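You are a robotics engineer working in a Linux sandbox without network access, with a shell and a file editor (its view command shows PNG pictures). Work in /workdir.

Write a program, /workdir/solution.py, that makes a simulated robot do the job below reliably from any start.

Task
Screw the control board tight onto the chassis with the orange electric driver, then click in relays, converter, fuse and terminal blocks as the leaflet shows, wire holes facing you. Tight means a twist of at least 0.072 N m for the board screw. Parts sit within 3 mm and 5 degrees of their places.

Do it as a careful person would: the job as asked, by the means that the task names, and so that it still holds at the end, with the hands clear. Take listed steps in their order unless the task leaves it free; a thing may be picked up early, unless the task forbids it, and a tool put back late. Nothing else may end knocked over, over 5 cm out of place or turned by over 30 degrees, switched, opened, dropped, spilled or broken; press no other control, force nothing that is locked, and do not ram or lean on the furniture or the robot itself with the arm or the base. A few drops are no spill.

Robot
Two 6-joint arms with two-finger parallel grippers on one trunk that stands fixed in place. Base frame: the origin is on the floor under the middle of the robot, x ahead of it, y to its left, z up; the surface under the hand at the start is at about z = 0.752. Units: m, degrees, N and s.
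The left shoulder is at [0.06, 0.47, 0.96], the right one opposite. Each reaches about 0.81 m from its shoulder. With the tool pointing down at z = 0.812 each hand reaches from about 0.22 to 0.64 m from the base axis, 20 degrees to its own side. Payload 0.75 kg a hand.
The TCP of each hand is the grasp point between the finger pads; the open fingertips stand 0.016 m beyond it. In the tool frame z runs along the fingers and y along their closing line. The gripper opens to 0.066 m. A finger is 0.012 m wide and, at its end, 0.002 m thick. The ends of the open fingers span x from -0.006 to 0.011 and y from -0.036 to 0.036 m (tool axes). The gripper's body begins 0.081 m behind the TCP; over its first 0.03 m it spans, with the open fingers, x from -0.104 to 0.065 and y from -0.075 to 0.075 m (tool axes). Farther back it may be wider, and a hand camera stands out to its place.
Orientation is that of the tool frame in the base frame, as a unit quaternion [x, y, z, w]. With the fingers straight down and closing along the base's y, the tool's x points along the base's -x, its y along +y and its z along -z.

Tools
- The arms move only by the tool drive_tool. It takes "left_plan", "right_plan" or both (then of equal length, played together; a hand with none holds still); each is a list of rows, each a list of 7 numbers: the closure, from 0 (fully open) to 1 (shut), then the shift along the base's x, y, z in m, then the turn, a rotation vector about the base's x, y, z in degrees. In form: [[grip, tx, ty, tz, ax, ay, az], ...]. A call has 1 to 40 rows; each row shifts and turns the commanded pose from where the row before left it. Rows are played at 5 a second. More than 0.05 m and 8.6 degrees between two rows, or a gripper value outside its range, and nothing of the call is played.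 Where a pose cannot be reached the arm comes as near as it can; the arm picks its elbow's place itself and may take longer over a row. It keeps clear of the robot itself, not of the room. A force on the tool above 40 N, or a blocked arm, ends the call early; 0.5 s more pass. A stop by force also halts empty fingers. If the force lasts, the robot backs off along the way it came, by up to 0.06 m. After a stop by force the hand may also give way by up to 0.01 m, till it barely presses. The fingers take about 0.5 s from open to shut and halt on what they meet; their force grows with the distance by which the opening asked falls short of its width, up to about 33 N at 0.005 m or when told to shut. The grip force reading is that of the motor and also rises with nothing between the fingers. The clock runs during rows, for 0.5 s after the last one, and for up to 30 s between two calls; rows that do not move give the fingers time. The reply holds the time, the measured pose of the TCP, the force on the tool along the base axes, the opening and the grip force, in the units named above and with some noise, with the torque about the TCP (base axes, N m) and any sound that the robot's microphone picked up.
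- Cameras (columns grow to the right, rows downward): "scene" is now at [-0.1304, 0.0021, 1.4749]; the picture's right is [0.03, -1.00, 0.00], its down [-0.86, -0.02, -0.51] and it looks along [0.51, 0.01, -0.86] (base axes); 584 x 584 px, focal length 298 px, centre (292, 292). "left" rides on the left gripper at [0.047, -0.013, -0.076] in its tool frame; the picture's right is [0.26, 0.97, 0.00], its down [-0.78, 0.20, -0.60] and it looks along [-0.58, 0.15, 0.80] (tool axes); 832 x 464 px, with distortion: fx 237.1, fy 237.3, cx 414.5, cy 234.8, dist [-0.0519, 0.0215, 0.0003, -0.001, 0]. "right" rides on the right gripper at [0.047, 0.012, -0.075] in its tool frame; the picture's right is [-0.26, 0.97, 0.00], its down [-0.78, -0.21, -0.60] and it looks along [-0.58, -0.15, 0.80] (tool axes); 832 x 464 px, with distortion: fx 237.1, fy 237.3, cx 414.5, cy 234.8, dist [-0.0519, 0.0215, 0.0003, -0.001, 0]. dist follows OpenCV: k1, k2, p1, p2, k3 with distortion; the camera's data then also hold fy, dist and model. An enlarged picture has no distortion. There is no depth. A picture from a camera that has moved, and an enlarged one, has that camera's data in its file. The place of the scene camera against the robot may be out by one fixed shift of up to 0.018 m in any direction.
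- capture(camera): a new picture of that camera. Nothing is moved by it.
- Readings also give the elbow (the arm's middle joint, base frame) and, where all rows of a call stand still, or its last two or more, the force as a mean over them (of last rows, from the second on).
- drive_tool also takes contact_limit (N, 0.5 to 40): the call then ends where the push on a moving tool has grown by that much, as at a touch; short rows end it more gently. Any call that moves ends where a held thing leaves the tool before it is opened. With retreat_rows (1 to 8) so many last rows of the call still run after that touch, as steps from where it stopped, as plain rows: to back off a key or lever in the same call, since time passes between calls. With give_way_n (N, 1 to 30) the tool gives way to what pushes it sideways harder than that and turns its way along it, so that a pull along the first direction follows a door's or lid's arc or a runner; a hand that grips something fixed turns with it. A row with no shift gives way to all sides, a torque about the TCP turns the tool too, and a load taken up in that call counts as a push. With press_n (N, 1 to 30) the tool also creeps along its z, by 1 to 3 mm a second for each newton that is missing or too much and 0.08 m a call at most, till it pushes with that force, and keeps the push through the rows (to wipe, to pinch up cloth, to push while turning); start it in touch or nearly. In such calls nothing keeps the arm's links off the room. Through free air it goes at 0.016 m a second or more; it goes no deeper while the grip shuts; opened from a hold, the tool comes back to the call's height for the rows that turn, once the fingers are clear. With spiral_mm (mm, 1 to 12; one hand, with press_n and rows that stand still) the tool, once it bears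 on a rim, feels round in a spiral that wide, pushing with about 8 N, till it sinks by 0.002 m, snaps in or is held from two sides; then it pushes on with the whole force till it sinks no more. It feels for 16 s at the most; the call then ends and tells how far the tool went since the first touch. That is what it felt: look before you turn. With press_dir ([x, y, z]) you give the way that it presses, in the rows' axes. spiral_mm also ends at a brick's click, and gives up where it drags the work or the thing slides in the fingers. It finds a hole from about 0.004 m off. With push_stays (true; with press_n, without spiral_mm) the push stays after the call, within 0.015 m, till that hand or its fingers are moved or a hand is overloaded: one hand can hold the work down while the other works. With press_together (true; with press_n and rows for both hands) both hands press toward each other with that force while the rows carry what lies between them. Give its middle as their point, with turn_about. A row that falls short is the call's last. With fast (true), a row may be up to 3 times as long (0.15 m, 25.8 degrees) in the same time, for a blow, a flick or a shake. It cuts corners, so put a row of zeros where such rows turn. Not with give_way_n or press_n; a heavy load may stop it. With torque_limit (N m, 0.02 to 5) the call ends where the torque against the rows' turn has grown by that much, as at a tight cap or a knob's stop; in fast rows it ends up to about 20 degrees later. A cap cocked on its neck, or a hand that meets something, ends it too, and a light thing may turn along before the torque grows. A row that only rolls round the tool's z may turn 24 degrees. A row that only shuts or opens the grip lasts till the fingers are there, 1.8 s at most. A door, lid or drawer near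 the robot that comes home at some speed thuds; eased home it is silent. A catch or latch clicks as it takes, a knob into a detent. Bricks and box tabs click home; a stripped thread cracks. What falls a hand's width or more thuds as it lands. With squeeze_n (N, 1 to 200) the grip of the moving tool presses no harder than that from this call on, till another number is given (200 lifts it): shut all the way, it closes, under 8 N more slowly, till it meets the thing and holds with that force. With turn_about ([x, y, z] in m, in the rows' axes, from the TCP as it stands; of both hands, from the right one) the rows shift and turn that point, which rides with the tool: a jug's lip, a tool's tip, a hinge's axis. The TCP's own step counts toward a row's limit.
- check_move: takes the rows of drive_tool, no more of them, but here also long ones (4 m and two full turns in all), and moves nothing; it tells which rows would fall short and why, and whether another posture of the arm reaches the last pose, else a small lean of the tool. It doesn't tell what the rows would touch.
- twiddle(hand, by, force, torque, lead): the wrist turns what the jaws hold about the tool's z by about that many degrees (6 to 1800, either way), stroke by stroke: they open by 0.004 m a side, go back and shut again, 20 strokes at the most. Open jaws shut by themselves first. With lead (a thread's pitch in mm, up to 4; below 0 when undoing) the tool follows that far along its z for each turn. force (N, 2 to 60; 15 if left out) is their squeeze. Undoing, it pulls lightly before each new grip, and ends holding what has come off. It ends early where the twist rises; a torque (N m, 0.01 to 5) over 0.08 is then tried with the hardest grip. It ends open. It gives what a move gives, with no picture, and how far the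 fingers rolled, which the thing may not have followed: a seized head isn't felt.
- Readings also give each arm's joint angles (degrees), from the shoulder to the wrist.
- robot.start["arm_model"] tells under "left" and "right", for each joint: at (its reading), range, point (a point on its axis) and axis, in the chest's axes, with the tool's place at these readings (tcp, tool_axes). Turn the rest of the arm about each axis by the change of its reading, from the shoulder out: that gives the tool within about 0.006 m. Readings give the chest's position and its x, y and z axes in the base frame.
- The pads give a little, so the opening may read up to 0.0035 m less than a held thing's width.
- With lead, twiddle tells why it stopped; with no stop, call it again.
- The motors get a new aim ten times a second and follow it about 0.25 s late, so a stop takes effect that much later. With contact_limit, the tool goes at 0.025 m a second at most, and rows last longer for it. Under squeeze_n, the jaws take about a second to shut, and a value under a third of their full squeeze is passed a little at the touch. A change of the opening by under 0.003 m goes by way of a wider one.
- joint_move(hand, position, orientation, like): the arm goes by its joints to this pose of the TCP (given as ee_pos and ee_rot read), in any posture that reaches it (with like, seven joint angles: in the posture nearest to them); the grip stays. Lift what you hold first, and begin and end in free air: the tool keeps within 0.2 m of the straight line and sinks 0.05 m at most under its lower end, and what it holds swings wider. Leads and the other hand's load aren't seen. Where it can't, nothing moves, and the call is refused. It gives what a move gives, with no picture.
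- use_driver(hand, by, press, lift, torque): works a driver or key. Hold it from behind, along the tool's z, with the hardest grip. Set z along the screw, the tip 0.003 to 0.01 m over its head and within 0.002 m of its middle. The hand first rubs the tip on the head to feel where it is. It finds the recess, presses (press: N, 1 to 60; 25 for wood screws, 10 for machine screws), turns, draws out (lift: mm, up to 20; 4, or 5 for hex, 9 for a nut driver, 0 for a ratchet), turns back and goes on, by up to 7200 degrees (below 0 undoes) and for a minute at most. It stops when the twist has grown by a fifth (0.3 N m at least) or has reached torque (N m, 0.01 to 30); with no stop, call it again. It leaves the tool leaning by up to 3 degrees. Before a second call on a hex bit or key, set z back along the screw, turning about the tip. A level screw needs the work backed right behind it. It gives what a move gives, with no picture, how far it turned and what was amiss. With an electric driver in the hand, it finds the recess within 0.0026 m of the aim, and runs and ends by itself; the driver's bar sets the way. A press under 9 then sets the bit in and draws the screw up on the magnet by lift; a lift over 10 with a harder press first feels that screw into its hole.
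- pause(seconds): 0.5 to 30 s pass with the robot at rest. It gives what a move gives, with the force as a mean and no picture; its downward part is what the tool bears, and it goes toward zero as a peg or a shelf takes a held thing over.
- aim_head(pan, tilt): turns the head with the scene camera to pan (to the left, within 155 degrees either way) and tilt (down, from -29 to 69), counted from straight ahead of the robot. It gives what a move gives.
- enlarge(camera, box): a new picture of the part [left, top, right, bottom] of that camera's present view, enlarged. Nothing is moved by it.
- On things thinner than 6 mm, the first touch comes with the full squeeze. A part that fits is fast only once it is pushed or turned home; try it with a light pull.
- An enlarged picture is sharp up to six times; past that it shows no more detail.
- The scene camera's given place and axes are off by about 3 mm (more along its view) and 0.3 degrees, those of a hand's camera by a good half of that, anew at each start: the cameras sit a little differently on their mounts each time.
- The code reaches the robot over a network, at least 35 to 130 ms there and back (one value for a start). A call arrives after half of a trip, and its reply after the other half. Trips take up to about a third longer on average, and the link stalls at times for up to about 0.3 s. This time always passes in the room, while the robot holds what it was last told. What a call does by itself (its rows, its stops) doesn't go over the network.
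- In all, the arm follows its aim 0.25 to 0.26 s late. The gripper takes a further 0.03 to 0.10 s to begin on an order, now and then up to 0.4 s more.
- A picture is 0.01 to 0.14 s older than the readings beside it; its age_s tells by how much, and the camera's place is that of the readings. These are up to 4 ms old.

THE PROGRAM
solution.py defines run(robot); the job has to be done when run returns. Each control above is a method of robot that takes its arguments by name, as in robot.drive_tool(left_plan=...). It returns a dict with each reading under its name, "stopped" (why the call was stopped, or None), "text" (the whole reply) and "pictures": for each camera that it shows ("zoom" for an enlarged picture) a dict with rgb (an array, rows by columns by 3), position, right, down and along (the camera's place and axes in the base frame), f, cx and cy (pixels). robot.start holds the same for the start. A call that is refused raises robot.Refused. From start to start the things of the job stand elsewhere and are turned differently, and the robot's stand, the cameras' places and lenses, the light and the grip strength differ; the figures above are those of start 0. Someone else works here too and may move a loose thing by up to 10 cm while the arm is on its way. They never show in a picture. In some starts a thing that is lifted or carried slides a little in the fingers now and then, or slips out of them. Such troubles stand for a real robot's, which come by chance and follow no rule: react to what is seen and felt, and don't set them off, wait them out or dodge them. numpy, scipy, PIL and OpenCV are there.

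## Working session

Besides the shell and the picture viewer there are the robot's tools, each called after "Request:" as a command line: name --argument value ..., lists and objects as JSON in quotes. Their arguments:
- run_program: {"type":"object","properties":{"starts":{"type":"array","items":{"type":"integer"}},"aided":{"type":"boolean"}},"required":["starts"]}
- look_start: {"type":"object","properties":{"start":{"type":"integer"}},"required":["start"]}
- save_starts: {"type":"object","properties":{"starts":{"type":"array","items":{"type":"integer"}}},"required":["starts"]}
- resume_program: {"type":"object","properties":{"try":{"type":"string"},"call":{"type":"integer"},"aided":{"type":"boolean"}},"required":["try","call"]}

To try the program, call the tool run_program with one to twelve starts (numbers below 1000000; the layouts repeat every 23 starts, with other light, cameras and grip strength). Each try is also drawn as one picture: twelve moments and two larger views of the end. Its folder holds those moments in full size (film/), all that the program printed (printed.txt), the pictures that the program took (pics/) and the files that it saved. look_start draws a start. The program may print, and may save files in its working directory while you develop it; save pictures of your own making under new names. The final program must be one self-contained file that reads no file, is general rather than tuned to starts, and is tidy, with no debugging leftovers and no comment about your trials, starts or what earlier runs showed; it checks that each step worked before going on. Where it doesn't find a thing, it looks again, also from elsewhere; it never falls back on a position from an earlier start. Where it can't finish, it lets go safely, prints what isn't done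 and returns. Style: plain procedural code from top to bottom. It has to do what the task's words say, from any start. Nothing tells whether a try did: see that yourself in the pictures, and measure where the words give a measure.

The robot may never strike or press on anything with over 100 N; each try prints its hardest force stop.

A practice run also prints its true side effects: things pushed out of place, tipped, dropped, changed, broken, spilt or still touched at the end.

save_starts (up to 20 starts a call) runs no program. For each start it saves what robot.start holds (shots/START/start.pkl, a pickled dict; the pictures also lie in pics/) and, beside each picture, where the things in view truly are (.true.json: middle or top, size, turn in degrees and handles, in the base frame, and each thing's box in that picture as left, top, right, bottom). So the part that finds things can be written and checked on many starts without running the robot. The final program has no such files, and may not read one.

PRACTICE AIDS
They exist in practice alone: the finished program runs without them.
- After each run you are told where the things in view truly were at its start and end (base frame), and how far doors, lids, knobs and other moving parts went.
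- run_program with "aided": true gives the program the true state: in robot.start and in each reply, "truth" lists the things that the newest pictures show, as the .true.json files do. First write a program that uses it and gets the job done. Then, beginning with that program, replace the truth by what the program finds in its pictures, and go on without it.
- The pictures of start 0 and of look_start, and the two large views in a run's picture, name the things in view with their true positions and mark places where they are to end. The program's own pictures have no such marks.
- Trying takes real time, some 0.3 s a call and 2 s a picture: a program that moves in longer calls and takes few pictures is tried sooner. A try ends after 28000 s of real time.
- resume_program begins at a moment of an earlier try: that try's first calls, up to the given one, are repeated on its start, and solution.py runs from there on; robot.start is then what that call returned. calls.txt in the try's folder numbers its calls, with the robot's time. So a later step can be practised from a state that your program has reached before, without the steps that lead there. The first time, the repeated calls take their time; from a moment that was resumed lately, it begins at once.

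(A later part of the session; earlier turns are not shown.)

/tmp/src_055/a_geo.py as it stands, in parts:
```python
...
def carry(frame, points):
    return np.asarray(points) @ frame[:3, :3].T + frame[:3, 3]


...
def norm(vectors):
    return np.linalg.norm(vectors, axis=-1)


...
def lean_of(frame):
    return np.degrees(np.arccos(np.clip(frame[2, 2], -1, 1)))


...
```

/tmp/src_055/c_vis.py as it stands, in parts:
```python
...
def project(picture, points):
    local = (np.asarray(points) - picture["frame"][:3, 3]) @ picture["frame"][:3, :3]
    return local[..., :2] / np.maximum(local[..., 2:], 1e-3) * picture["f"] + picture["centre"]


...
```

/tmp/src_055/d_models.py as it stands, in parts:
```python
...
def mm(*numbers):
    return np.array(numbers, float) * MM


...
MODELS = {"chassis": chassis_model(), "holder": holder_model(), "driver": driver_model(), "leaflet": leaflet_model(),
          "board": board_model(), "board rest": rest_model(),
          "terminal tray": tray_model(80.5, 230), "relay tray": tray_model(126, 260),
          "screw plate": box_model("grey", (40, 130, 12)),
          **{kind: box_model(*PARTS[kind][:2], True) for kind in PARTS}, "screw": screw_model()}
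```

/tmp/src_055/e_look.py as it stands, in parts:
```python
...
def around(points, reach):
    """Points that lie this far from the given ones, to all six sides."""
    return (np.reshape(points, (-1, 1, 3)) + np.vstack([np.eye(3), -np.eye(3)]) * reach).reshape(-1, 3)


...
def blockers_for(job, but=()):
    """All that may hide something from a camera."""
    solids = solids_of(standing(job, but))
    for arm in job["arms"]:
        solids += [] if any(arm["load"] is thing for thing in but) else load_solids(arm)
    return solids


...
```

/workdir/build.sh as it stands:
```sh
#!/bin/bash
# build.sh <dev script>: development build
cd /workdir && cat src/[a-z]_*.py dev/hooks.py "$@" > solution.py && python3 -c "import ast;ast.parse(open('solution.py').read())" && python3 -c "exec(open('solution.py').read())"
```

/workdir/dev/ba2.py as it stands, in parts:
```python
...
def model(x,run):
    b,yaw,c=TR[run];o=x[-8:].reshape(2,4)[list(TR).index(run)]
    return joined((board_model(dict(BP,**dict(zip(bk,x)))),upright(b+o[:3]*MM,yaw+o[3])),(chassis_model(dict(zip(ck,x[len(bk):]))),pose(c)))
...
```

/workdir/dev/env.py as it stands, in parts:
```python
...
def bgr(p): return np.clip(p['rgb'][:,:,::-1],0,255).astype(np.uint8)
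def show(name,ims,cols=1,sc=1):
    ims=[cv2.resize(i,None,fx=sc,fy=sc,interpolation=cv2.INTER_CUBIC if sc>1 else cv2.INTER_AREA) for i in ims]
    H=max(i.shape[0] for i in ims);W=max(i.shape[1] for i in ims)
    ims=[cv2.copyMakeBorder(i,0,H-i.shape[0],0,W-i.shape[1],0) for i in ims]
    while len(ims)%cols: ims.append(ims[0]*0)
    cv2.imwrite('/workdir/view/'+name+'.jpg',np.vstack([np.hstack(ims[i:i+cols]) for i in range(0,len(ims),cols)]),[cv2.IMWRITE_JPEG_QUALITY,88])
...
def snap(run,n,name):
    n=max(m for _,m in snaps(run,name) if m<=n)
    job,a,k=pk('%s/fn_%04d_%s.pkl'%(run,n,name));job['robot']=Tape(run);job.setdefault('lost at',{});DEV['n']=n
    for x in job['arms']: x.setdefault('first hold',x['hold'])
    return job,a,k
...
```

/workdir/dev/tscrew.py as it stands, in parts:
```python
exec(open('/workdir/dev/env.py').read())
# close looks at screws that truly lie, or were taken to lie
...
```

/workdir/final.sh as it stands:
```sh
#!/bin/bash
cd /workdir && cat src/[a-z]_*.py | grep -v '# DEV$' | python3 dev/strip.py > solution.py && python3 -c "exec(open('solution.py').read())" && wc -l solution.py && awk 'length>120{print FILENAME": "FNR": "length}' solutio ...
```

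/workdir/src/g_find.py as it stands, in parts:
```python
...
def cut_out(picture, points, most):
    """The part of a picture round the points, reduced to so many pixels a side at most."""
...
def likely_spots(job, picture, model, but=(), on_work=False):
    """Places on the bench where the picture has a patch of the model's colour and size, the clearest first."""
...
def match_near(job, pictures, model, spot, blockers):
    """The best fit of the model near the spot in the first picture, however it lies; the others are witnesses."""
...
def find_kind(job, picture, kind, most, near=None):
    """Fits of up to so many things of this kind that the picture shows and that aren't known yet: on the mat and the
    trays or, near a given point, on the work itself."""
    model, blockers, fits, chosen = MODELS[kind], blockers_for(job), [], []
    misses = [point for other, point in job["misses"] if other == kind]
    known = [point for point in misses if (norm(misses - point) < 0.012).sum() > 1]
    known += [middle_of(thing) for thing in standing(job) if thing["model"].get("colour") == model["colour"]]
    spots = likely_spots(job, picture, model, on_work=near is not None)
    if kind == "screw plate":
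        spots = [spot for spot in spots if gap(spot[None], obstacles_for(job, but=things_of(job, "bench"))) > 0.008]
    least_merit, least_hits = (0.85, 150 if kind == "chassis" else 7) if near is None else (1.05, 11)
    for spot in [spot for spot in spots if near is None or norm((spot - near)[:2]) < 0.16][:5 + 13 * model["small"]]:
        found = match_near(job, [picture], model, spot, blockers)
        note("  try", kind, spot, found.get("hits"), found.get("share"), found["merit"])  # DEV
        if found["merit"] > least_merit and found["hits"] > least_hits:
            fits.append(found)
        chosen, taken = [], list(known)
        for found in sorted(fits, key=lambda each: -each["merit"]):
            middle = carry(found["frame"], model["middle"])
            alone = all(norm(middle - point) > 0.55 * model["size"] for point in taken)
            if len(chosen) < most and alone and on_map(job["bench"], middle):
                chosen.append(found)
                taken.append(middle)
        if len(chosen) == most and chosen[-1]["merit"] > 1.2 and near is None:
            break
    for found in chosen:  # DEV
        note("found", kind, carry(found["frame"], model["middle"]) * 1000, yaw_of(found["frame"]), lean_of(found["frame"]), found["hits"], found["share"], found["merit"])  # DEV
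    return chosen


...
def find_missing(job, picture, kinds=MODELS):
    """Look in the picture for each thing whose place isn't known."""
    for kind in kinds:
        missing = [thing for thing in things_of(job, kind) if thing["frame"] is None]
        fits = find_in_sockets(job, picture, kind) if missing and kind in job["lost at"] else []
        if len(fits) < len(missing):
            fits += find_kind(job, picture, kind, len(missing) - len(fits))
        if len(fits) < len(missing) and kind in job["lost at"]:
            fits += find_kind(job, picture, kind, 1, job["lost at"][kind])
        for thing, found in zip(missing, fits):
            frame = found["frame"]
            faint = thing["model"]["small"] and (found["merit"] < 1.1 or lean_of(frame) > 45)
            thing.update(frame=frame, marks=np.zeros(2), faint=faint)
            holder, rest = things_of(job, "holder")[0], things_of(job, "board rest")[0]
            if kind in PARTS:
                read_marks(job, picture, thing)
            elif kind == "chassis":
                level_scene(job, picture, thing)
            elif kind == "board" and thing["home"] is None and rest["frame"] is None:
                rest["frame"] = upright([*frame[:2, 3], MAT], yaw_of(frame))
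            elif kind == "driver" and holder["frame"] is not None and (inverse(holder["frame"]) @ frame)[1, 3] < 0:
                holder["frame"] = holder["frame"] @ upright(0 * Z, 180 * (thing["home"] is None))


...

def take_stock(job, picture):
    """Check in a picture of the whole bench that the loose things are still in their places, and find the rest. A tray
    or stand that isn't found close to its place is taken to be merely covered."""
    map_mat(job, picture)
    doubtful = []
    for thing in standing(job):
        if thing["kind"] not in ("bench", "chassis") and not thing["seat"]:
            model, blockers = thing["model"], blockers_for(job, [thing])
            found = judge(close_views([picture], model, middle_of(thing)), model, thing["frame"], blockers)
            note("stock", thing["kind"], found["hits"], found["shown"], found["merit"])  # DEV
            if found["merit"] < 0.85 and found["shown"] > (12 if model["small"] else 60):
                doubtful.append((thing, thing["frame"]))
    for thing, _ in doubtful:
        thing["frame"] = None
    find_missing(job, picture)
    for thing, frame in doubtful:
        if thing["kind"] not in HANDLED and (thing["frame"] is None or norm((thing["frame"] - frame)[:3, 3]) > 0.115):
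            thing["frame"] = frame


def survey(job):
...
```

```bash
cd /workdir && cat > /tmp/s2.py <<'EOF'
exec(open('/workdir/dev/env.py').read())
ims=[]
for run,n,p in (('054_start304',502,(0.578, -0.113, 0.755)),('054_start305',228,(0.552, -0.011, 0.775)),('054_start307',307,(0.401, 0.002, 0.782))):
    job,a,k=snap(run,n,'survey');print(run,job['lost at'],[ (k,p.round(3)) for k,p in job['misses']])
    pics=[];_ts=globals()['take_stock']
    def take_stock(job,picture): pics.append(picture);_ts(job,picture)
    survey(job);take_stock=_ts
    c=cut_out(pics[0],around(np.array(p),0.07),900);ims.append(cv2.resize(bgr(c),None,fx=2,fy=2,interpolation=cv2.INTER_CUBIC))
show('a',ims,3)
EOF
python3 /tmp/s2.py | grep -v "^\[.*stock\|stock" | cut -c1-150
```

```text
054_start304 {'board': array([0.42, 0.27, 0.84]), 'screw': array([ 0.56, -0.11,  0.82])} [('screw', array([ 0.43, -0.19,  0.74])), ('screw', array([ 0
[513]   try screw [ 0.42 -0.19  0.75] 8 0.8 0.99
[513]   try screw [ 0.5  -0.4   0.75] 5 1 0.734
[513]   try screw [0.51 0.43 0.75] 11 0.647 0.79
[513]   try screw [0.63 0.43 0.75] 3 1 0.552
[513]   try screw [0.62 0.18 0.75] 8 0.471 0.801
[513]   try screw [0.5  0.18 0.75] 10 0.625 0.823
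[513]   try screw [ 0.49 -0.19  0.75] 6 0.375 0.683
[513]   try screw [ 0.43 -0.41  0.75] 8 0.571 0.731
[513]   try screw [0.54 0.18 0.75] 10 0.556 0.915
[513]   try screw [ 0.42 -0.36  0.75] 9 0.643 0.647
[513]   try screw [ 0.47 -0.18  0.75] 5 0.556 0.607
[513]   try screw [ 0.42 -0.27  0.75] 9 0.5 0.522
[513]   try screw [0.5  0.36 0.75] 7 0.636 0.635
[513]   try screw [0.62 0.33 0.75] 4 1 0.607
[513]   try screw [0.5  0.28 0.75] 7 0.636 0.618
[513]   try screw [0.5  0.39 0.75] 8 0.615 0.609
[513]   try screw [0.58 0.43 0.75] 7 0.875 0.751
[513]   try screw [0.5  0.4  0.75] 7 0.538 0.562
[513] found screw [ 429.55 -187.65  744.  ] -168 82 8 0.8 0.99
054_start305 {'board': array([ 0.53, -0.01,  0.88]), 'screw': array([ 0.53, -0.  ,  0.86])} []
[241]   try screw [0.57 0.4  0.75] 7 0.7 0.591
[241]   try screw [0.69 0.15 0.75] 2 1 0.542
[241]   try screw [0.69 0.4  0.75] 8 0.889 0.765
[241]   try screw [ 0.54 -0.47  0.75] 4 1 0.62
[241]   try screw [ 0.55 -0.26  0.75] 6 1 0.775
[241]   try screw [ 0.48 -0.25  0.75] 5 1 0.792
[241]   try screw [0.57 0.14 0.75] 9 0.818 0.773
[241]   try screw [ 0.48 -0.48  0.75] 8 0.571 0.661
[241]   try screw [0.5  0.59 0.75] 19 0.679 0.716
[241]   try screw [ 0.51 -0.13  0.75] 13 0.542 0.671
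[241]   try screw [0.53 0.05 0.75] 13 0.542 0.66
[241]   try screw [ 0.51 -0.08  0.75] 14 0.538 0.679
[241]   try screw [ 0.54 -0.13  0.75] 10 0.435 0.727
[241]   try screw [ 0.58 -0.    0.75] 13 0.52 1.07
[241]   try screw [ 0.53 -0.14  0.75] 20 0.741 0.779
[241]   try screw [ 0.57 -0.02  0.75] 16 0.762 0.807
[241]   try screw [0.58 0.03 0.75] 10 0.556 0.762
[241]   try screw [0.5  0.05 0.75] 9 0.346 0.44
[241]   try screw [0.59 0.04 0.75] 8 0.364 0.411
[241]   try screw [ 0.52 -0.06  0.75] 11 0.579 0.754
[241]   try screw [ 0.51 -0.04  0.75] 13 0.619 0.856
[241]   try screw [ 0.52 -0.    0.75] 11 0.579 0.598
[241]   try screw [ 0.56 -0.07  0.75] 6 0.545 0.504
[241]   try screw [ 0.54 -0.02  0.75] 8 0.533 0.539
[241]   try screw [ 0.53 -0.08  0.75] 7 0.35 0.517
[241]   try screw [ 0.53 -0.02  0.75] 9 0.391 0.651
[241]   try screw [ 0.58 -0.14  0.75] 13 0.52 0.656
[241] found screw [550.01  -4.77 776.02] 54.8 82 13 0.52 1.07
054_start307 {'board': array([ 0.43, -0.03,  0.85]), 'screw': array([ 0.44, -0.19,  0.83])} [('screw', array([ 0.45, -0.49,  0.75])), ('screw', array(
[319]   try screw [ 0.35 -0.27  0.75] 7 0.636 0.821
[319]   try screw [0.47 0.39 0.75] 3 0.75 0.722
[319]   try screw [0.59 0.14 0.75] 4 0.571 0.629
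[319]   try screw [ 0.42 -0.27  0.75] 10 0.556 0.82
[319]   try screw [0.47 0.14 0.75] 9 0.75 0.847
[319]   try screw [0.59 0.39 0.75] 4 1 0.66
[319]   try screw [ 0.45 -0.48  0.75] 17 0.85 0.896
[319]   try screw [ 0.38 -0.49  0.75] 5 0.714 0.602
[319]   try screw [ 0.26 -0.69  0.75] 13 0.342 0.46
[319]   try screw [0.45 0.59 0.75] 17 0.586 0.656
[319]   try screw [ 0.35 -0.31  0.75] 7 0.438 0.43
[319]   try screw [ 0.36 -0.36  0.75] 5 0.417 0.392
[319]   try screw [0.22 0.49 0.75] 13 0.394 0.585
[319]   try screw [ 0.37 -0.46  0.75] 6 0.429 0.467
[319]   try screw [ 0.53 -0.2   0.75] 6 0.75 0.79
[319]   try screw [ 0.3  -0.69  0.75] 14 0.389 0.502
[319]   try screw [ 0.35 -0.69  0.75] 10 0.323 0.445
[319]   try screw [ 0.31 -0.2   0.75] 8 1 0.566
[319] found screw [ 445.52 -486.94  748.  ] 25.2 82 17 0.85 0.896
```

View /workdir/view/a.jpg

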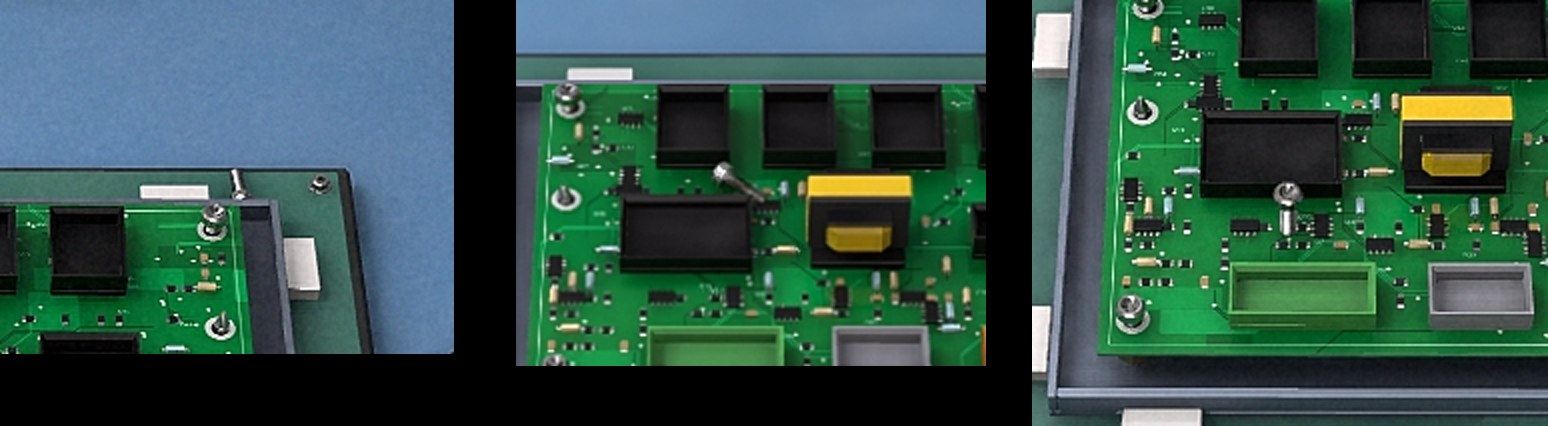

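```bash
cd /workdir && for d in runs/0[345]*; do grep -q DROP $d/printed.txt || echo $d; done > /tmp/natural.txt; wc -l < /tmp/natural.txt; for d in $(cat /tmp/natural.txt); do grep -H "While trying to set a screw\|While trying to tighten\|Not done" $d/printed.txt | cut -c1-150 | head -3; done | sed 's/runs\///; s/printed.txt:While trying to//' | tail -70
```

```text
192
031_start102/ set a screw at (-63, -100): the screw isn't where it was seen
031_start102/ set a screw at (-63, -100): the screw isn't where it was seen
031_start102/ set a screw at (-63, -100): the screw isn't where it was seen
031_start117/ set a screw at (-63, 100): the right hand doesn't reach
032_start102/ set a screw at (-63, -100): no hand can get at the screw
032_start117/ set a screw at (-63, -100): the right arm was stopped on its way
032_start117/ set a screw at (-63, -100): no hand can get at the screw
032_start117/ set a screw at (-63, -100): no hand can get at the screw
036_start142/ set a screw at (63, 100): the screw doesn't go in
038_start202/ set a screw at (-63, -100): the screw doesn't go down its hole
041_start183/ tighten the screw at (63, 100): the screw doesn't get tight
042_start194/ set a screw at (63, 100): the screw doesn't go down its hole
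043_start217/ set a screw at (-63, -100): no hand can get at the screw
043_start217/ set a screw at (-63, -100): no hand can get at the screw
043_start217/ set a screw at (-63, -100): no hand can get at the screw
045_start240/ tighten the screw at (-63, -100): the screw doesn't stand in its hole
045_start240/ tighten the screw at (-63, -100): no screw is to be seen
045_start240/ tighten the screw at (-63, -100): no screw is to be seen
047_start248/ set a screw at (-63, -100): the screw doesn't go down its hole
047_start253/ tighten the screw at (63, 100): the screw doesn't get tight
047_start253/ tighten the screw at (63, 100): the right arm was stopped on its way
047_start253/ tighten the screw at (63, 100): the right arm was stopped on its way
048_start264/ tighten the screw at (63, -100): the screw doesn't get tight
048_start264/ tighten the screw at (63, -100): the hands can't meet at the driver
048_start264/ tighten the screw at (63, -100): the hands can't meet at the driver
048_start266/ set a screw at (-63, 100): the screw doesn't sit well in the hand
049_start264/ set a screw at (-63, 100): the screw doesn't go down its hole
053_start294/ set a screw at (-63, -100): the screw isn't where it was seen
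```

```bash
cd /workdir && cat > /tmp/s3.py <<'EOF'
exec(open('/workdir/dev/env.py').read())
for run,n,p in (('054_start304',318,(0.578, -0.113, 0.755)),('054_start305',107,(0.552, -0.011, 0.775)),('054_start307',108,(0.401, 0.002, 0.782))):
    job,a,k=snap(run,n,'survey');print(run,job['lost at'])
    pics=[];_ts=globals()['take_stock']
    def take_stock(job,picture): pics.append(picture)
    survey(job);take_stock=_ts
    pic=pics[0];model=MODELS['screw']
    spots=likely_spots(job,pic,model,on_work=True)
    d=norm(project(pic,spots)-project(pic,np.array(p)));print(len(spots),'rank',np.argsort(d)[:3],np.sort(d)[:3].round(0))
    for i in np.argsort(d)[:2]:
        f=match_near(job,[pic],model,spots[i],blockers_for(job));print('   ',f['merit'],f['hits'],f['shown'],carry(f['frame'],mm(0,0,10))-p,lean_of(f['frame']))
    f=find_kind(job,pic,'screw',1,job['lost at']['screw'])
EOF
python3 /tmp/s3.py | grep -v " try " | cut -c1-170; grep -n '"screw"' src/d_models.py; grep -n "def screw" -A16 src/d_models.py; grep -n "def board" -A24 src/d_models.py; grep -n "def grips_for" -A50 src/h_plan.py
```

```text
054_start304 {'board': array([0.42, 0.27, 0.84]), 'screw': array([ 0.56, -0.11,  0.82])}
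23 rank [ 8 13  3] [ 5. 57. 88.]
    1.2528040766739479 14 17 [-0.01 -0.    0.  ] 82.0164114890465
    0.42279693486590036 6 21 [-0.06  0.02  0.02] 81.99854871829652
[329] found screw [ 507.31 -149.97  764.  ] 0.163 0.0063 13 0.591 1.28
054_start305 {'board': array([ 0.53, -0.01,  0.88]), 'screw': array([ 0.53, -0.  ,  0.86])}
19 rank [5 6 9] [ 9. 11. 36.]
    0.8399205512278275 16 21 [-0.01  0.    0.  ] 82.00477042666618
    0.9945900834560628 11 19 [-0.    0.01  0.  ] 81.99571923753983
054_start307 {'board': array([ 0.43, -0.03,  0.85]), 'screw': array([0.4 , 0.  , 0.84])}
23 rank [ 0 20 15] [ 9. 33. 43.]
    1.4685332464146024 15 20 [-0.  0.  0.] 0.015277138818964925
    0.46067464001744574 10 21 [ 0.01 -0.01 -0.01] 82.00267116537229
[120] found screw [398.91   2.97 784.02] 1.02 0.0153 15 0.75 1.47
31:HANDLED = ("board", "driver", "screw", *PARTS)
163:          **{kind: box_model(*PARTS[kind][:2], True) for kind in PARTS}, "screw": screw_model()}
118:def screw_model():
119-    """The tip is the origin."""
120-    profile = [(0, 0), (2.1, 0), (2.45, 0.5), (2.45, 16), (4.5, 16), (4.5, 18.5), (3.2, 20), (0, 20)]
121-    solids = [solid(0 * Z, mm(3.4, 3.4, 16)), solid(mm(0, 0, 16), mm(6.4, 6.4, 3))]
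122-    edges = turned_edges(profile, "metal", 30, sides=32)
123-    edges[norm(edges[:, :2]) < 3 * MM, LIGHT] = THREADED
124-    return new_model([edges], solids, "metal", (0, 0, 12), 15, [(np.eye(3), 12, 1), (turn(Y, 82), 4, 360)])
125-
126-
127-def driver_model():
128-    """The tip of the bit is the origin."""
129-    handle = [(0, 112), (0.1, 112), (3, 112.8), (5.2, 115), (6, 118), (6, 214), (5.2, 217), (3, 219.2), (0.1, 220),
130-              (0, 220)]
131-    bit = [(0, 0), (0.6, 0), (3, 6), (3, 22), (3.5, 22), (3.5, 84)]
132-    solids = [solid(0 * Z, mm(1, 1, 86)), solid(mm(0, 0, 86), mm(24, 24, 26)),
133-              solid(mm(-5, 0, 98.0), mm(51.1, 7.7, 8.3)), solid(mm(0, 0, 114), mm(38, 38, 104))]
134-    edges = [turned_edges(handle, "orange", 36, 15 * MM), turned_edges(bit, "metal", 60),
46:def board_model():
47-    edges, solids = [rectangle_edges(0 * Z, mm(150, 220), "board", 40)], [solid(mm(0, 0, -1.6), mm(150, 220, 1.6))]
48-    for x, y in SCREW_HOLES + PINS:
49-        edges += [circle_edges(mm(x, y, 0.1), 5.1 * MM, "white", 32),
50-                  circle_edges(mm(x, y, 0.1), 3 * MM, "white", 24, -1)]
51-    for kind, x, y in SOCKETS:
52-        colour, size, height = PARTS[kind]
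53-        size = mm(size[0] + 4.6, size[1] + 4.6, height)
54-        edges.append(box_edges(mm(x, y, 0), size, colour if "terminal" in kind else "black", (8, 8, 2)))
55-        solids.append(solid(mm(x, y, 0), size))
56-    edges.append(rectangle_edges(mm(-2, 0, 28), mm(9.3, 34.4), "yellow", 6))
57-    solids += [solid(mm(-2, 0, 0), mm(13, 34.4, 28)), solid(mm(-2, 0, 0), mm(27, 24, 22))]
58-    return new_model(edges, solids, "board", (0, 0, 0), 185, [(np.eye(3), 21.6, 360)])
59-
60-
61-def chassis_model():
62-    """It is the first thing to be found, when the camera's own height is still in doubt."""
63-    edges = [box_edges(mm(0, 0, -12), mm(228, 307, 12), "black", (30, 30, 0)),
64-             rectangle_edges(0 * Z, mm(220.6, 300.4), "teal", 30),
65-             box_edges(0 * Z, mm(170, 250, 11.8), "steel", (30, 30, 0))]
66-    solids = [solid(mm(0, 0, -12), mm(228, 307, 12))]
67-    for a in (1, -1):
68-        solids += [solid(mm(a * 83.8, 0, 0), mm(2.4, 250, 11.8)), solid(mm(0, a * 123.8, 0), mm(170, 2.4, 11.8))]
69-        for b in (1, -1):
70-            for foot, size in ((mm(a * 91.9, b * 90, 0), mm(11.3, 23.4, 6.6)),
30:def grips_for(kind, frame, ground=MAT):
31-    """The ways to hold a thing that lies at frame: the tool frame in the thing's frame, and the width held."""
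32-    spins, pitches = range(0, 360, 90), np.arange(-180, 180, 7.5)
33-    if kind == "driver":
34-        grips = [(grip_frame(mm(0, 0, height), spin, pitch), 0.042)
35-                 for height in (135, 165, 195) for spin in spins for pitch in (45, 55, 65, 75, 85, 95)]
36-        return [grip for grip in grips if lean_of(frame) < 20 or from_above(frame @ grip[0])]
37-    if kind == "board":
38-        point, widths, pitches = mm(-2, 0, 19), (34.4, 27), np.arange(-57, 58, 3)
39-    elif kind == "screw":
40-        point, widths, spins = mm(0, 0, 17.3), (9, 9), range(0, 360, 30)
41-    else:
42-        _, size, socket = PARTS[kind]
43-        point, widths = mm(0, 0, min(max(socket + 9, size[2] - 12), size[2] - 3.5)), (size[1], size[0])
44-    tips, grips = finger_outline(0, [0]).reshape(-1, 3), []
45-    for spin in spins:
46-        for pitch in pitches:
47-            grip = grip_frame(point if abs(pitch) < 70 or kind == "screw" else MODELS[kind]["middle"], spin, pitch)
48-            if from_above(frame @ grip):
49-                rise = max(ground + 1.2 * MM - carry(frame @ grip, tips)[:, 2].min(), 0)
50-                grips.append((shifted(grip, frame[2, :3] * rise), widths[spin % 180 == 90] * MM))
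51-    return grips
52-
53-
54-def skew_grips(thing):
55-    """Grips near the top of a small thing from any side, for one that is hard to reach: the fingers turn it as they
56-    close, or hold it askew."""
57-    frame, screw = thing["frame"], thing["kind"] == "screw"
58-    points = corners(solids_of([thing])[0])
59-    top = carry(frame, mm(0, 0, 20.6)) if screw else np.r_[points.mean(0)[:2], points[:, 2].max() - 4 * MM]
60-    level = frame[:2, np.abs(frame[2, :3]).argmin()]
61-    grips = []
62-    for spin in np.arange(0, 360, 10) + np.degrees(np.arctan2(level[1], level[0])):
63-        width = 9 * MM if screw else np.ptp(points @ turn(Z, spin)[:, 1])
64-        grips += [(inverse(frame) @ grip_frame(top, spin, pitch), width) for pitch in (0, 15, *range(27, 61, 3))]
65-    return [] if screw and lean_of(frame) > 25 else grips
66-
67-
68-def skew_of(kind, grip):
69-    """By how many degrees a grip misses being square to a part's faces."""
70-    return np.degrees(np.arccos(min(np.abs(grip[:3, 1]).max(), 1))) if kind in PARTS else 0
71-
72-
73-def opening_for(width, wide=True):
74-    """How far the fingers open to take a thing of that width, or to leave it in a narrow place."""
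75-    return min(width + (0.024 if width > 0.041 else 0.012 if wide else 0.005), 0.066)
76-
77-
78-def backed_off(kind, hand, share=1.0):
79-    """Where the hand waits before it grips, and after it has let go."""
80-    return shifted(hand, share * (-0.07 * hand[:3, 2] if kind == "driver" else 0.055 * unit(Z - hand[:3, 2])))
```

```bash
cd /workdir && python3 - <<'EOF'
import sys;sys.path.insert(0,'dev');from sub import *
sub('src/g_find.py','''        if len(fits) < len(missing) and kind in job["lost at"]:
            fits += find_kind(job, picture, kind, 1, job["lost at"][kind])
''','''        if sum(found["merit"] > 1.1 for found in fits) < len(missing) and kind in job["lost at"]:
            fits += find_kind(job, picture, kind, 1, job["lost at"][kind])
            fits.sort(key=lambda found: -found["merit"])
''')
sub('src/g_find.py','''    for spot in [spot for spot in spots if near is None or norm((spot - near)[:2]) < 0.16][:5 + 13 * model["small"]]:
''','''    if near is not None:
        spots = [spot for spot in spots if norm((spot - near)[:2]) < 0.16 + 0.04 * job["failures"]]
    least_merit, least_hits = (0.85, 150 if kind == "chassis" else 7) if near is None else (1.05, 11)
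    for spot in spots[:5 + 13 * model["small"]]:
''')
s=open('src/g_find.py').read()
l='''    least_merit, least_hits = (0.85, 150 if kind == "chassis" else 7) if near is None else (1.05, 11)\n'''
s=s.replace(l,'',1);open('src/g_find.py','w').write(s)
EOF
grep -n "def find_kind" -A22 src/g_find.py | cut -c1-130; python3 /tmp/s2.py | grep "found\|054" | cut -c1-150; grep -n "lost at\|lose(" src/*.py | cut -c1-150; for s in 304 305 307; do grep -n "close screw\|shank\|  other\|found screw" runs/054_start$s/notes*.txt 2>/dev/null | sed -n 1,40p | cut -c1-140; done; ls runs/054_start305 | grep -v "pkl"
```

```text
303:def find_kind(job, picture, kind, most, near=None):
304-    """Fits of up to so many things of this kind that the picture shows and that aren't known yet: on the mat and the
305-    trays or, near a given point, on the work itself."""
306-    model, blockers, fits, chosen = MODELS[kind], blockers_for(job), [], []
307-    misses = [point for other, point in job["misses"] if other == kind]
308-    known = [point for point in misses if (norm(misses - point) < 0.012).sum() > 1]
309-    known += [middle_of(thing) for thing in standing(job) if thing["model"].get("colour") == model["colour"]]
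310-    spots = likely_spots(job, picture, model, on_work=near is not None)
311-    if kind == "screw plate":
312-        spots = [spot for spot in spots if gap(spot[None], obstacles_for(job, but=things_of(job, "bench"))) > 0.008]
313-    if near is not None:
314-        spots = [spot for spot in spots if norm((spot - near)[:2]) < 0.16 + 0.04 * job["failures"]]
315-    least_merit, least_hits = (0.85, 150 if kind == "chassis" else 7) if near is None else (1.05, 11)
316-    for spot in spots[:5 + 13 * model["small"]]:
317-        found = match_near(job, [picture], model, spot, blockers)
318-        note("  try", kind, spot, found.get("hits"), found.get("share"), found["merit"])  # DEV
319-        if found["merit"] > least_merit and found["hits"] > least_hits:
320-            fits.append(found)
321-        chosen, taken = [], list(known)
322-        for found in sorted(fits, key=lambda each: -each["merit"]):
323-            middle = carry(found["frame"], model["middle"])
324-            alone = all(norm(middle - point) > 0.55 * model["size"] for point in taken)
325-            if len(chosen) < most and alone and on_map(job["bench"], middle):
054_start304 {'board': array([0.42, 0.27, 0.84]), 'screw': array([ 0.56, -0.11,  0.82])} [('screw', array([ 0.43, -0.19,  0.74])), ('screw', array([ 0
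[513] found screw [ 429.55 -187.65  744.  ] -168 82 8 0.8 0.99
[513] found screw [ 568.99 -117.89  756.  ] 180 82 12 0.75 1.15
054_start305 {'board': array([ 0.53, -0.01,  0.88]), 'screw': array([ 0.53, -0.  ,  0.86])} []
[241] found screw [550.01  -4.77 776.02] 54.8 82 13 0.52 1.07
054_start307 {'board': array([ 0.43, -0.03,  0.85]), 'screw': array([ 0.44, -0.19,  0.83])} [('screw', array([ 0.45, -0.49,  0.75])), ('screw', array(
[319] found screw [ 445.52 -486.94  748.  ] 25.2 82 17 0.85 0.896
[319] found screw [398.91   3.13 784.02] 0.139 0.0221 15 0.652 1.4
src/f_move.py:51:            lose(job, lost, hand_frame(each)[:3, 3])
src/g_find.py:18:def lose(job, thing, point):
src/g_find.py:21:    job["lost at"][thing["kind"]] = point
src/g_find.py:353:        fits = find_in_sockets(job, picture, kind) if missing and kind in job["lost at"] else []
src/g_find.py:356:        if sum(found["merit"] > 1.1 for found in fits) < len(missing) and kind in job["lost at"]:
src/g_find.py:357:            fits += find_kind(job, picture, kind, 1, job["lost at"][kind])
src/g_find.py:445:    first = job["lost at"].get(kind, middle_of(things_of(job, "chassis")[0]) + X * 0.13) * [1, 1, 0] + Z * MAT
src/g_find.py:461:    point = np.r_[job["lost at"].get(kind, 0 * Z)[:2], on_board(job, 0, 0, SOCKET_FLOOR)[2, 3]]
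src/g_find.py:467:            job["lost at"].setdefault(kind, point)
src/j_steps.py:45:        lose(job, thing, point)
src/j_steps.py:149:        lose(job, screw, on_board(job, *hole, 0)[:3, 3])
src/z_run.py:8:           "misses": [], "lost at": {}, "failures": 0}
calls.txt
film
film.png
out.txt
pics
printed.txt
sk_0021_001.jpg
sk_0023_002.jpg
sk_0025_003.jpg
sk_0027_004.jpg
sk_0032_005.jpg
sk_0034_006.jpg
sk_0036_007.jpg
sk_0038_008.jpg
sk_0040_009.jpg
sk_0042_010.jpg
sk_0042_011.jpg
sk_0044_012.jpg
sk_0064_013.jpg
sk_0066_014.jpg
sk_0066_015.jpg
sk_0068_016.jpg
sk_0074_017.jpg
sk_0075_018.jpg
sk_0078_019.jpg
sk_0078_020.jpg
sk_0078_021.jpg
sk_0080_022.jpg
sk_0083_023.jpg
sk_0083_024.jpg
sk_0083_025.jpg
sk_0089_026.jpg
sk_0089_027.jpg
sk_0089_028.jpg
sk_0094_029.jpg
sk_0094_030.jpg
sk_0094_031.jpg
sk_0097_032.jpg
sk_0099_033.jpg
sk_0099_034.jpg
sk_0101_035.jpg
sk_0121_036.jpg
sk_0123_037.jpg
sk_0123_038.jpg
sk_0125_039.jpg
sk_0132_040.jpg
sk_0134_041.jpg
sk_0137_042.jpg
sk_0137_043.jpg
sk_0137_044.jpg
sk_0147_045.jpg
sk_0147_046.jpg
sk_0147_047.jpg
sk_0152_048.jpg
sk_0152_049.jpg
sk_0152_050.jpg
sk_0154_051.jpg
sk_0156_052.jpg
sk_0156_053.jpg
sk_0158_054.jpg
sk_0165_055.jpg
sk_0167_056.jpg
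sk_0170_057.jpg
sk_0170_058.jpg
sk_0170_059.jpg
sk_0182_060.jpg
sk_0182_061.jpg
sk_0182_062.jpg
sk_0190_063.jpg
sk_0190_064.jpg
sk_0190_065.jpg
sk_0195_066.jpg
sk_0195_067.jpg
sk_0195_068.jpg
sk_0197_069.jpg
sk_0199_070.jpg
sk_0199_071.jpg
sk_0201_072.jpg
sk_0208_073.jpg
sk_0210_074.jpg
sk_0213_075.jpg
sk_0213_076.jpg
sk_0213_077.jpg
sk_0223_078.jpg
sk_0223_079.jpg
sk_0223_080.jpg
sk_0228_081.jpg
sk_0228_082.jpg
sk_0228_083.jpg
sk_0243_084.jpg
sk_0245_085.jpg
sk_0245_086.jpg
sk_0247_087.jpg
sk_0250_088.jpg
sk_0253_089.jpg
sk_0256_090.jpg
sk_0259_091.jpg
sk_0262_092.jpg
sk_0265_093.jpg
sk_0268_094.jpg
sk_0271_095.jpg
sk_0273_096.jpg
sk_0273_097.jpg
sk_0275_098.jpg
sk_0278_099.jpg
sk_0281_100.jpg
sk_0284_101.jpg
sk_0287_102.jpg
sk_0290_103.jpg
sk_0293_104.jpg
sk_0296_105.jpg
sk_0299_106.jpg
sk_0326_107.jpg
sk_0329_108.jpg
sk_0332_109.jpg
sk_0334_110.jpg
sk_0334_111.jpg
sk_0336_112.jpg
sk_0339_113.jpg
sk_0342_114.jpg
sk_0345_115.jpg
sk_0348_116.jpg
sk_0351_117.jpg
sk_0354_118.jpg
sk_0357_119.jpg
sk_0360_120.jpg
sk_0363_121.jpg
sk_0366_122.jpg
sk_0369_123.jpg
sk_0372_124.jpg
sk_0375_125.jpg
sk_0378_126.jpg
sk_0394_127.jpg
sk_0396_128.jpg
sk_0396_129.jpg
sk_0398_130.jpg
sk_0400_131.jpg
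sk_0400_132.jpg
sk_0425_133.jpg
sk_0427_134.jpg
sk_0427_135.jpg
sk_0429_136.jpg
sk_0432_137.jpg
sk_0435_138.jpg
sk_0438_139.jpg
sk_0441_140.jpg
sk_0444_141.jpg
sk_0447_142.jpg
sk_0450_143.jpg
sk_0453_144.jpg
sk_0456_145.jpg
sk_0459_146.jpg
sk_0462_147.jpg
sk_0465_148.jpg
sk_0468_149.jpg
sk_0471_150.jpg
sk_0474_151.jpg
sk_0477_152.jpg
sk_0504_153.jpg
sk_0506_154.jpg
sk_0506_155.jpg
sk_0508_156.jpg
sk_0510_157.jpg
sk_0510_158.jpg
sk_0524_159.jpg
sk_0526_160.jpg
sk_0526_161.jpg
sk_0540_162.jpg
sk_0542_163.jpg
sk_0542_164.jpg
sk_0544_165.jpg
sk_0547_166.jpg
sk_0550_167.jpg
sk_0553_168.jpg
sk_0556_169.jpg
sk_0559_170.jpg
sk_0562_171.jpg
sk_0565_172.jpg
sk_0568_173.jpg
sk_0571_174.jpg
sk_0574_175.jpg
sk_0577_176.jpg
sk_0580_177.jpg
sk_0583_178.jpg
sk_0586_179.jpg
sk_0589_180.jpg
sk_0592_181.jpg
sk_0619_182.jpg
sk_0622_183.jpg
sk_0625_184.jpg
sk_0628_185.jpg
sk_0631_186.jpg
sk_0634_187.jpg
sk_0637_188.jpg
sk_0640_189.jpg
sk_0643_190.jpg
sk_0645_191.jpg
sk_0645_192.jpg
sk_0647_193.jpg
sk_0650_194.jpg
sk_0653_195.jpg
sk_0656_196.jpg
sk_0659_197.jpg
sk_0662_198.jpg
sk_0665_199.jpg
sk_0668_200.jpg
sk_0671_201.jpg
sk_0698_202.jpg
sk_0701_203.jpg
sk_0704_204.jpg
sk_0707_205.jpg
sk_0710_206.jpg
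sk_0713_207.jpg
sk_0716_208.jpg
sk_0719_209.jpg
sk_0722_210.jpg
sk_0725_211.jpg
sk_0728_212.jpg
sk_0731_213.jpg
sk_0734_214.jpg
sk_0737_215.jpg
sk_0740_216.jpg
sk_0743_217.jpg
sk_0746_218.jpg
sk_0773_219.jpg
sk_0776_220.jpg
sk_0779_221.jpg
sk_0782_222.jpg
sk_0785_223.jpg
sk_0788_224.jpg
sk_0791_225.jpg
sk_0794_226.jpg
sk_0797_227.jpg
sk_0800_228.jpg
sk_0803_229.jpg
sk_0806_230.jpg
sk_0809_231.jpg
sk_0812_232.jpg
sk_0815_233.jpg
sk_0818_234.jpg
sk_0821_235.jpg
solution.py
survey_0017.jpg
survey_0062.jpg
survey_0119.jpg
survey_0241.jpg
survey_0313.jpg
survey_0324.jpg
survey_0392.jpg
survey_0412.jpg
survey_0423.jpg
survey_0491.jpg
survey_0502.jpg
survey_0522.jpg
survey_0538.jpg
survey_0606.jpg
survey_0617.jpg
survey_0685.jpg
survey_0696.jpg
survey_0760.jpg
survey_0771.jpg
```

```bash
cd /workdir && ./final.sh && cp solution.py dev/cand_055.py && rm -rf /tmp/src_055 && cp -r src /tmp/src_055; cat dev/full2.py | head -30; ./build.sh dev/faults3.py dev/full2.py
```

```text
2779 solution.py

import traceback, json
def run(robot):
    real = sys.stdout
    robot = begin(robot)
    cfg = json.load(open('/workdir/dev/cfg.json'))
    if robot.start['t'] > 0: job = load(robot, cfg['resume'])
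    else: job = new_job(robot); job['at'] = 0
    steps = steps_of(job)[:cfg.get('upto', 99)]
    try:
        if robot.start['t'] > 0 and cfg.get('tidy'): tidy_up(job)
        while job['at'] < len(steps):
            note('STEP', job['at'], steps[job['at']][0])
            if not attempt(job, *steps[job['at']]): break
            job['at'] += 1; save(job, 'step%02d' % job['at'])
        stand_down(job)
    except Exception:
        traceback.print_exc(file=sys.stdout); save(job, 'crash')
    save(job, 'end')
    sys.stdout = real
    print('done', job['at'], 'of', len(steps))
    print(''.join([l for l in open('out.txt') if l.startswith(('While', 'Traceback')) and 'has left' not in l][:22]))
```

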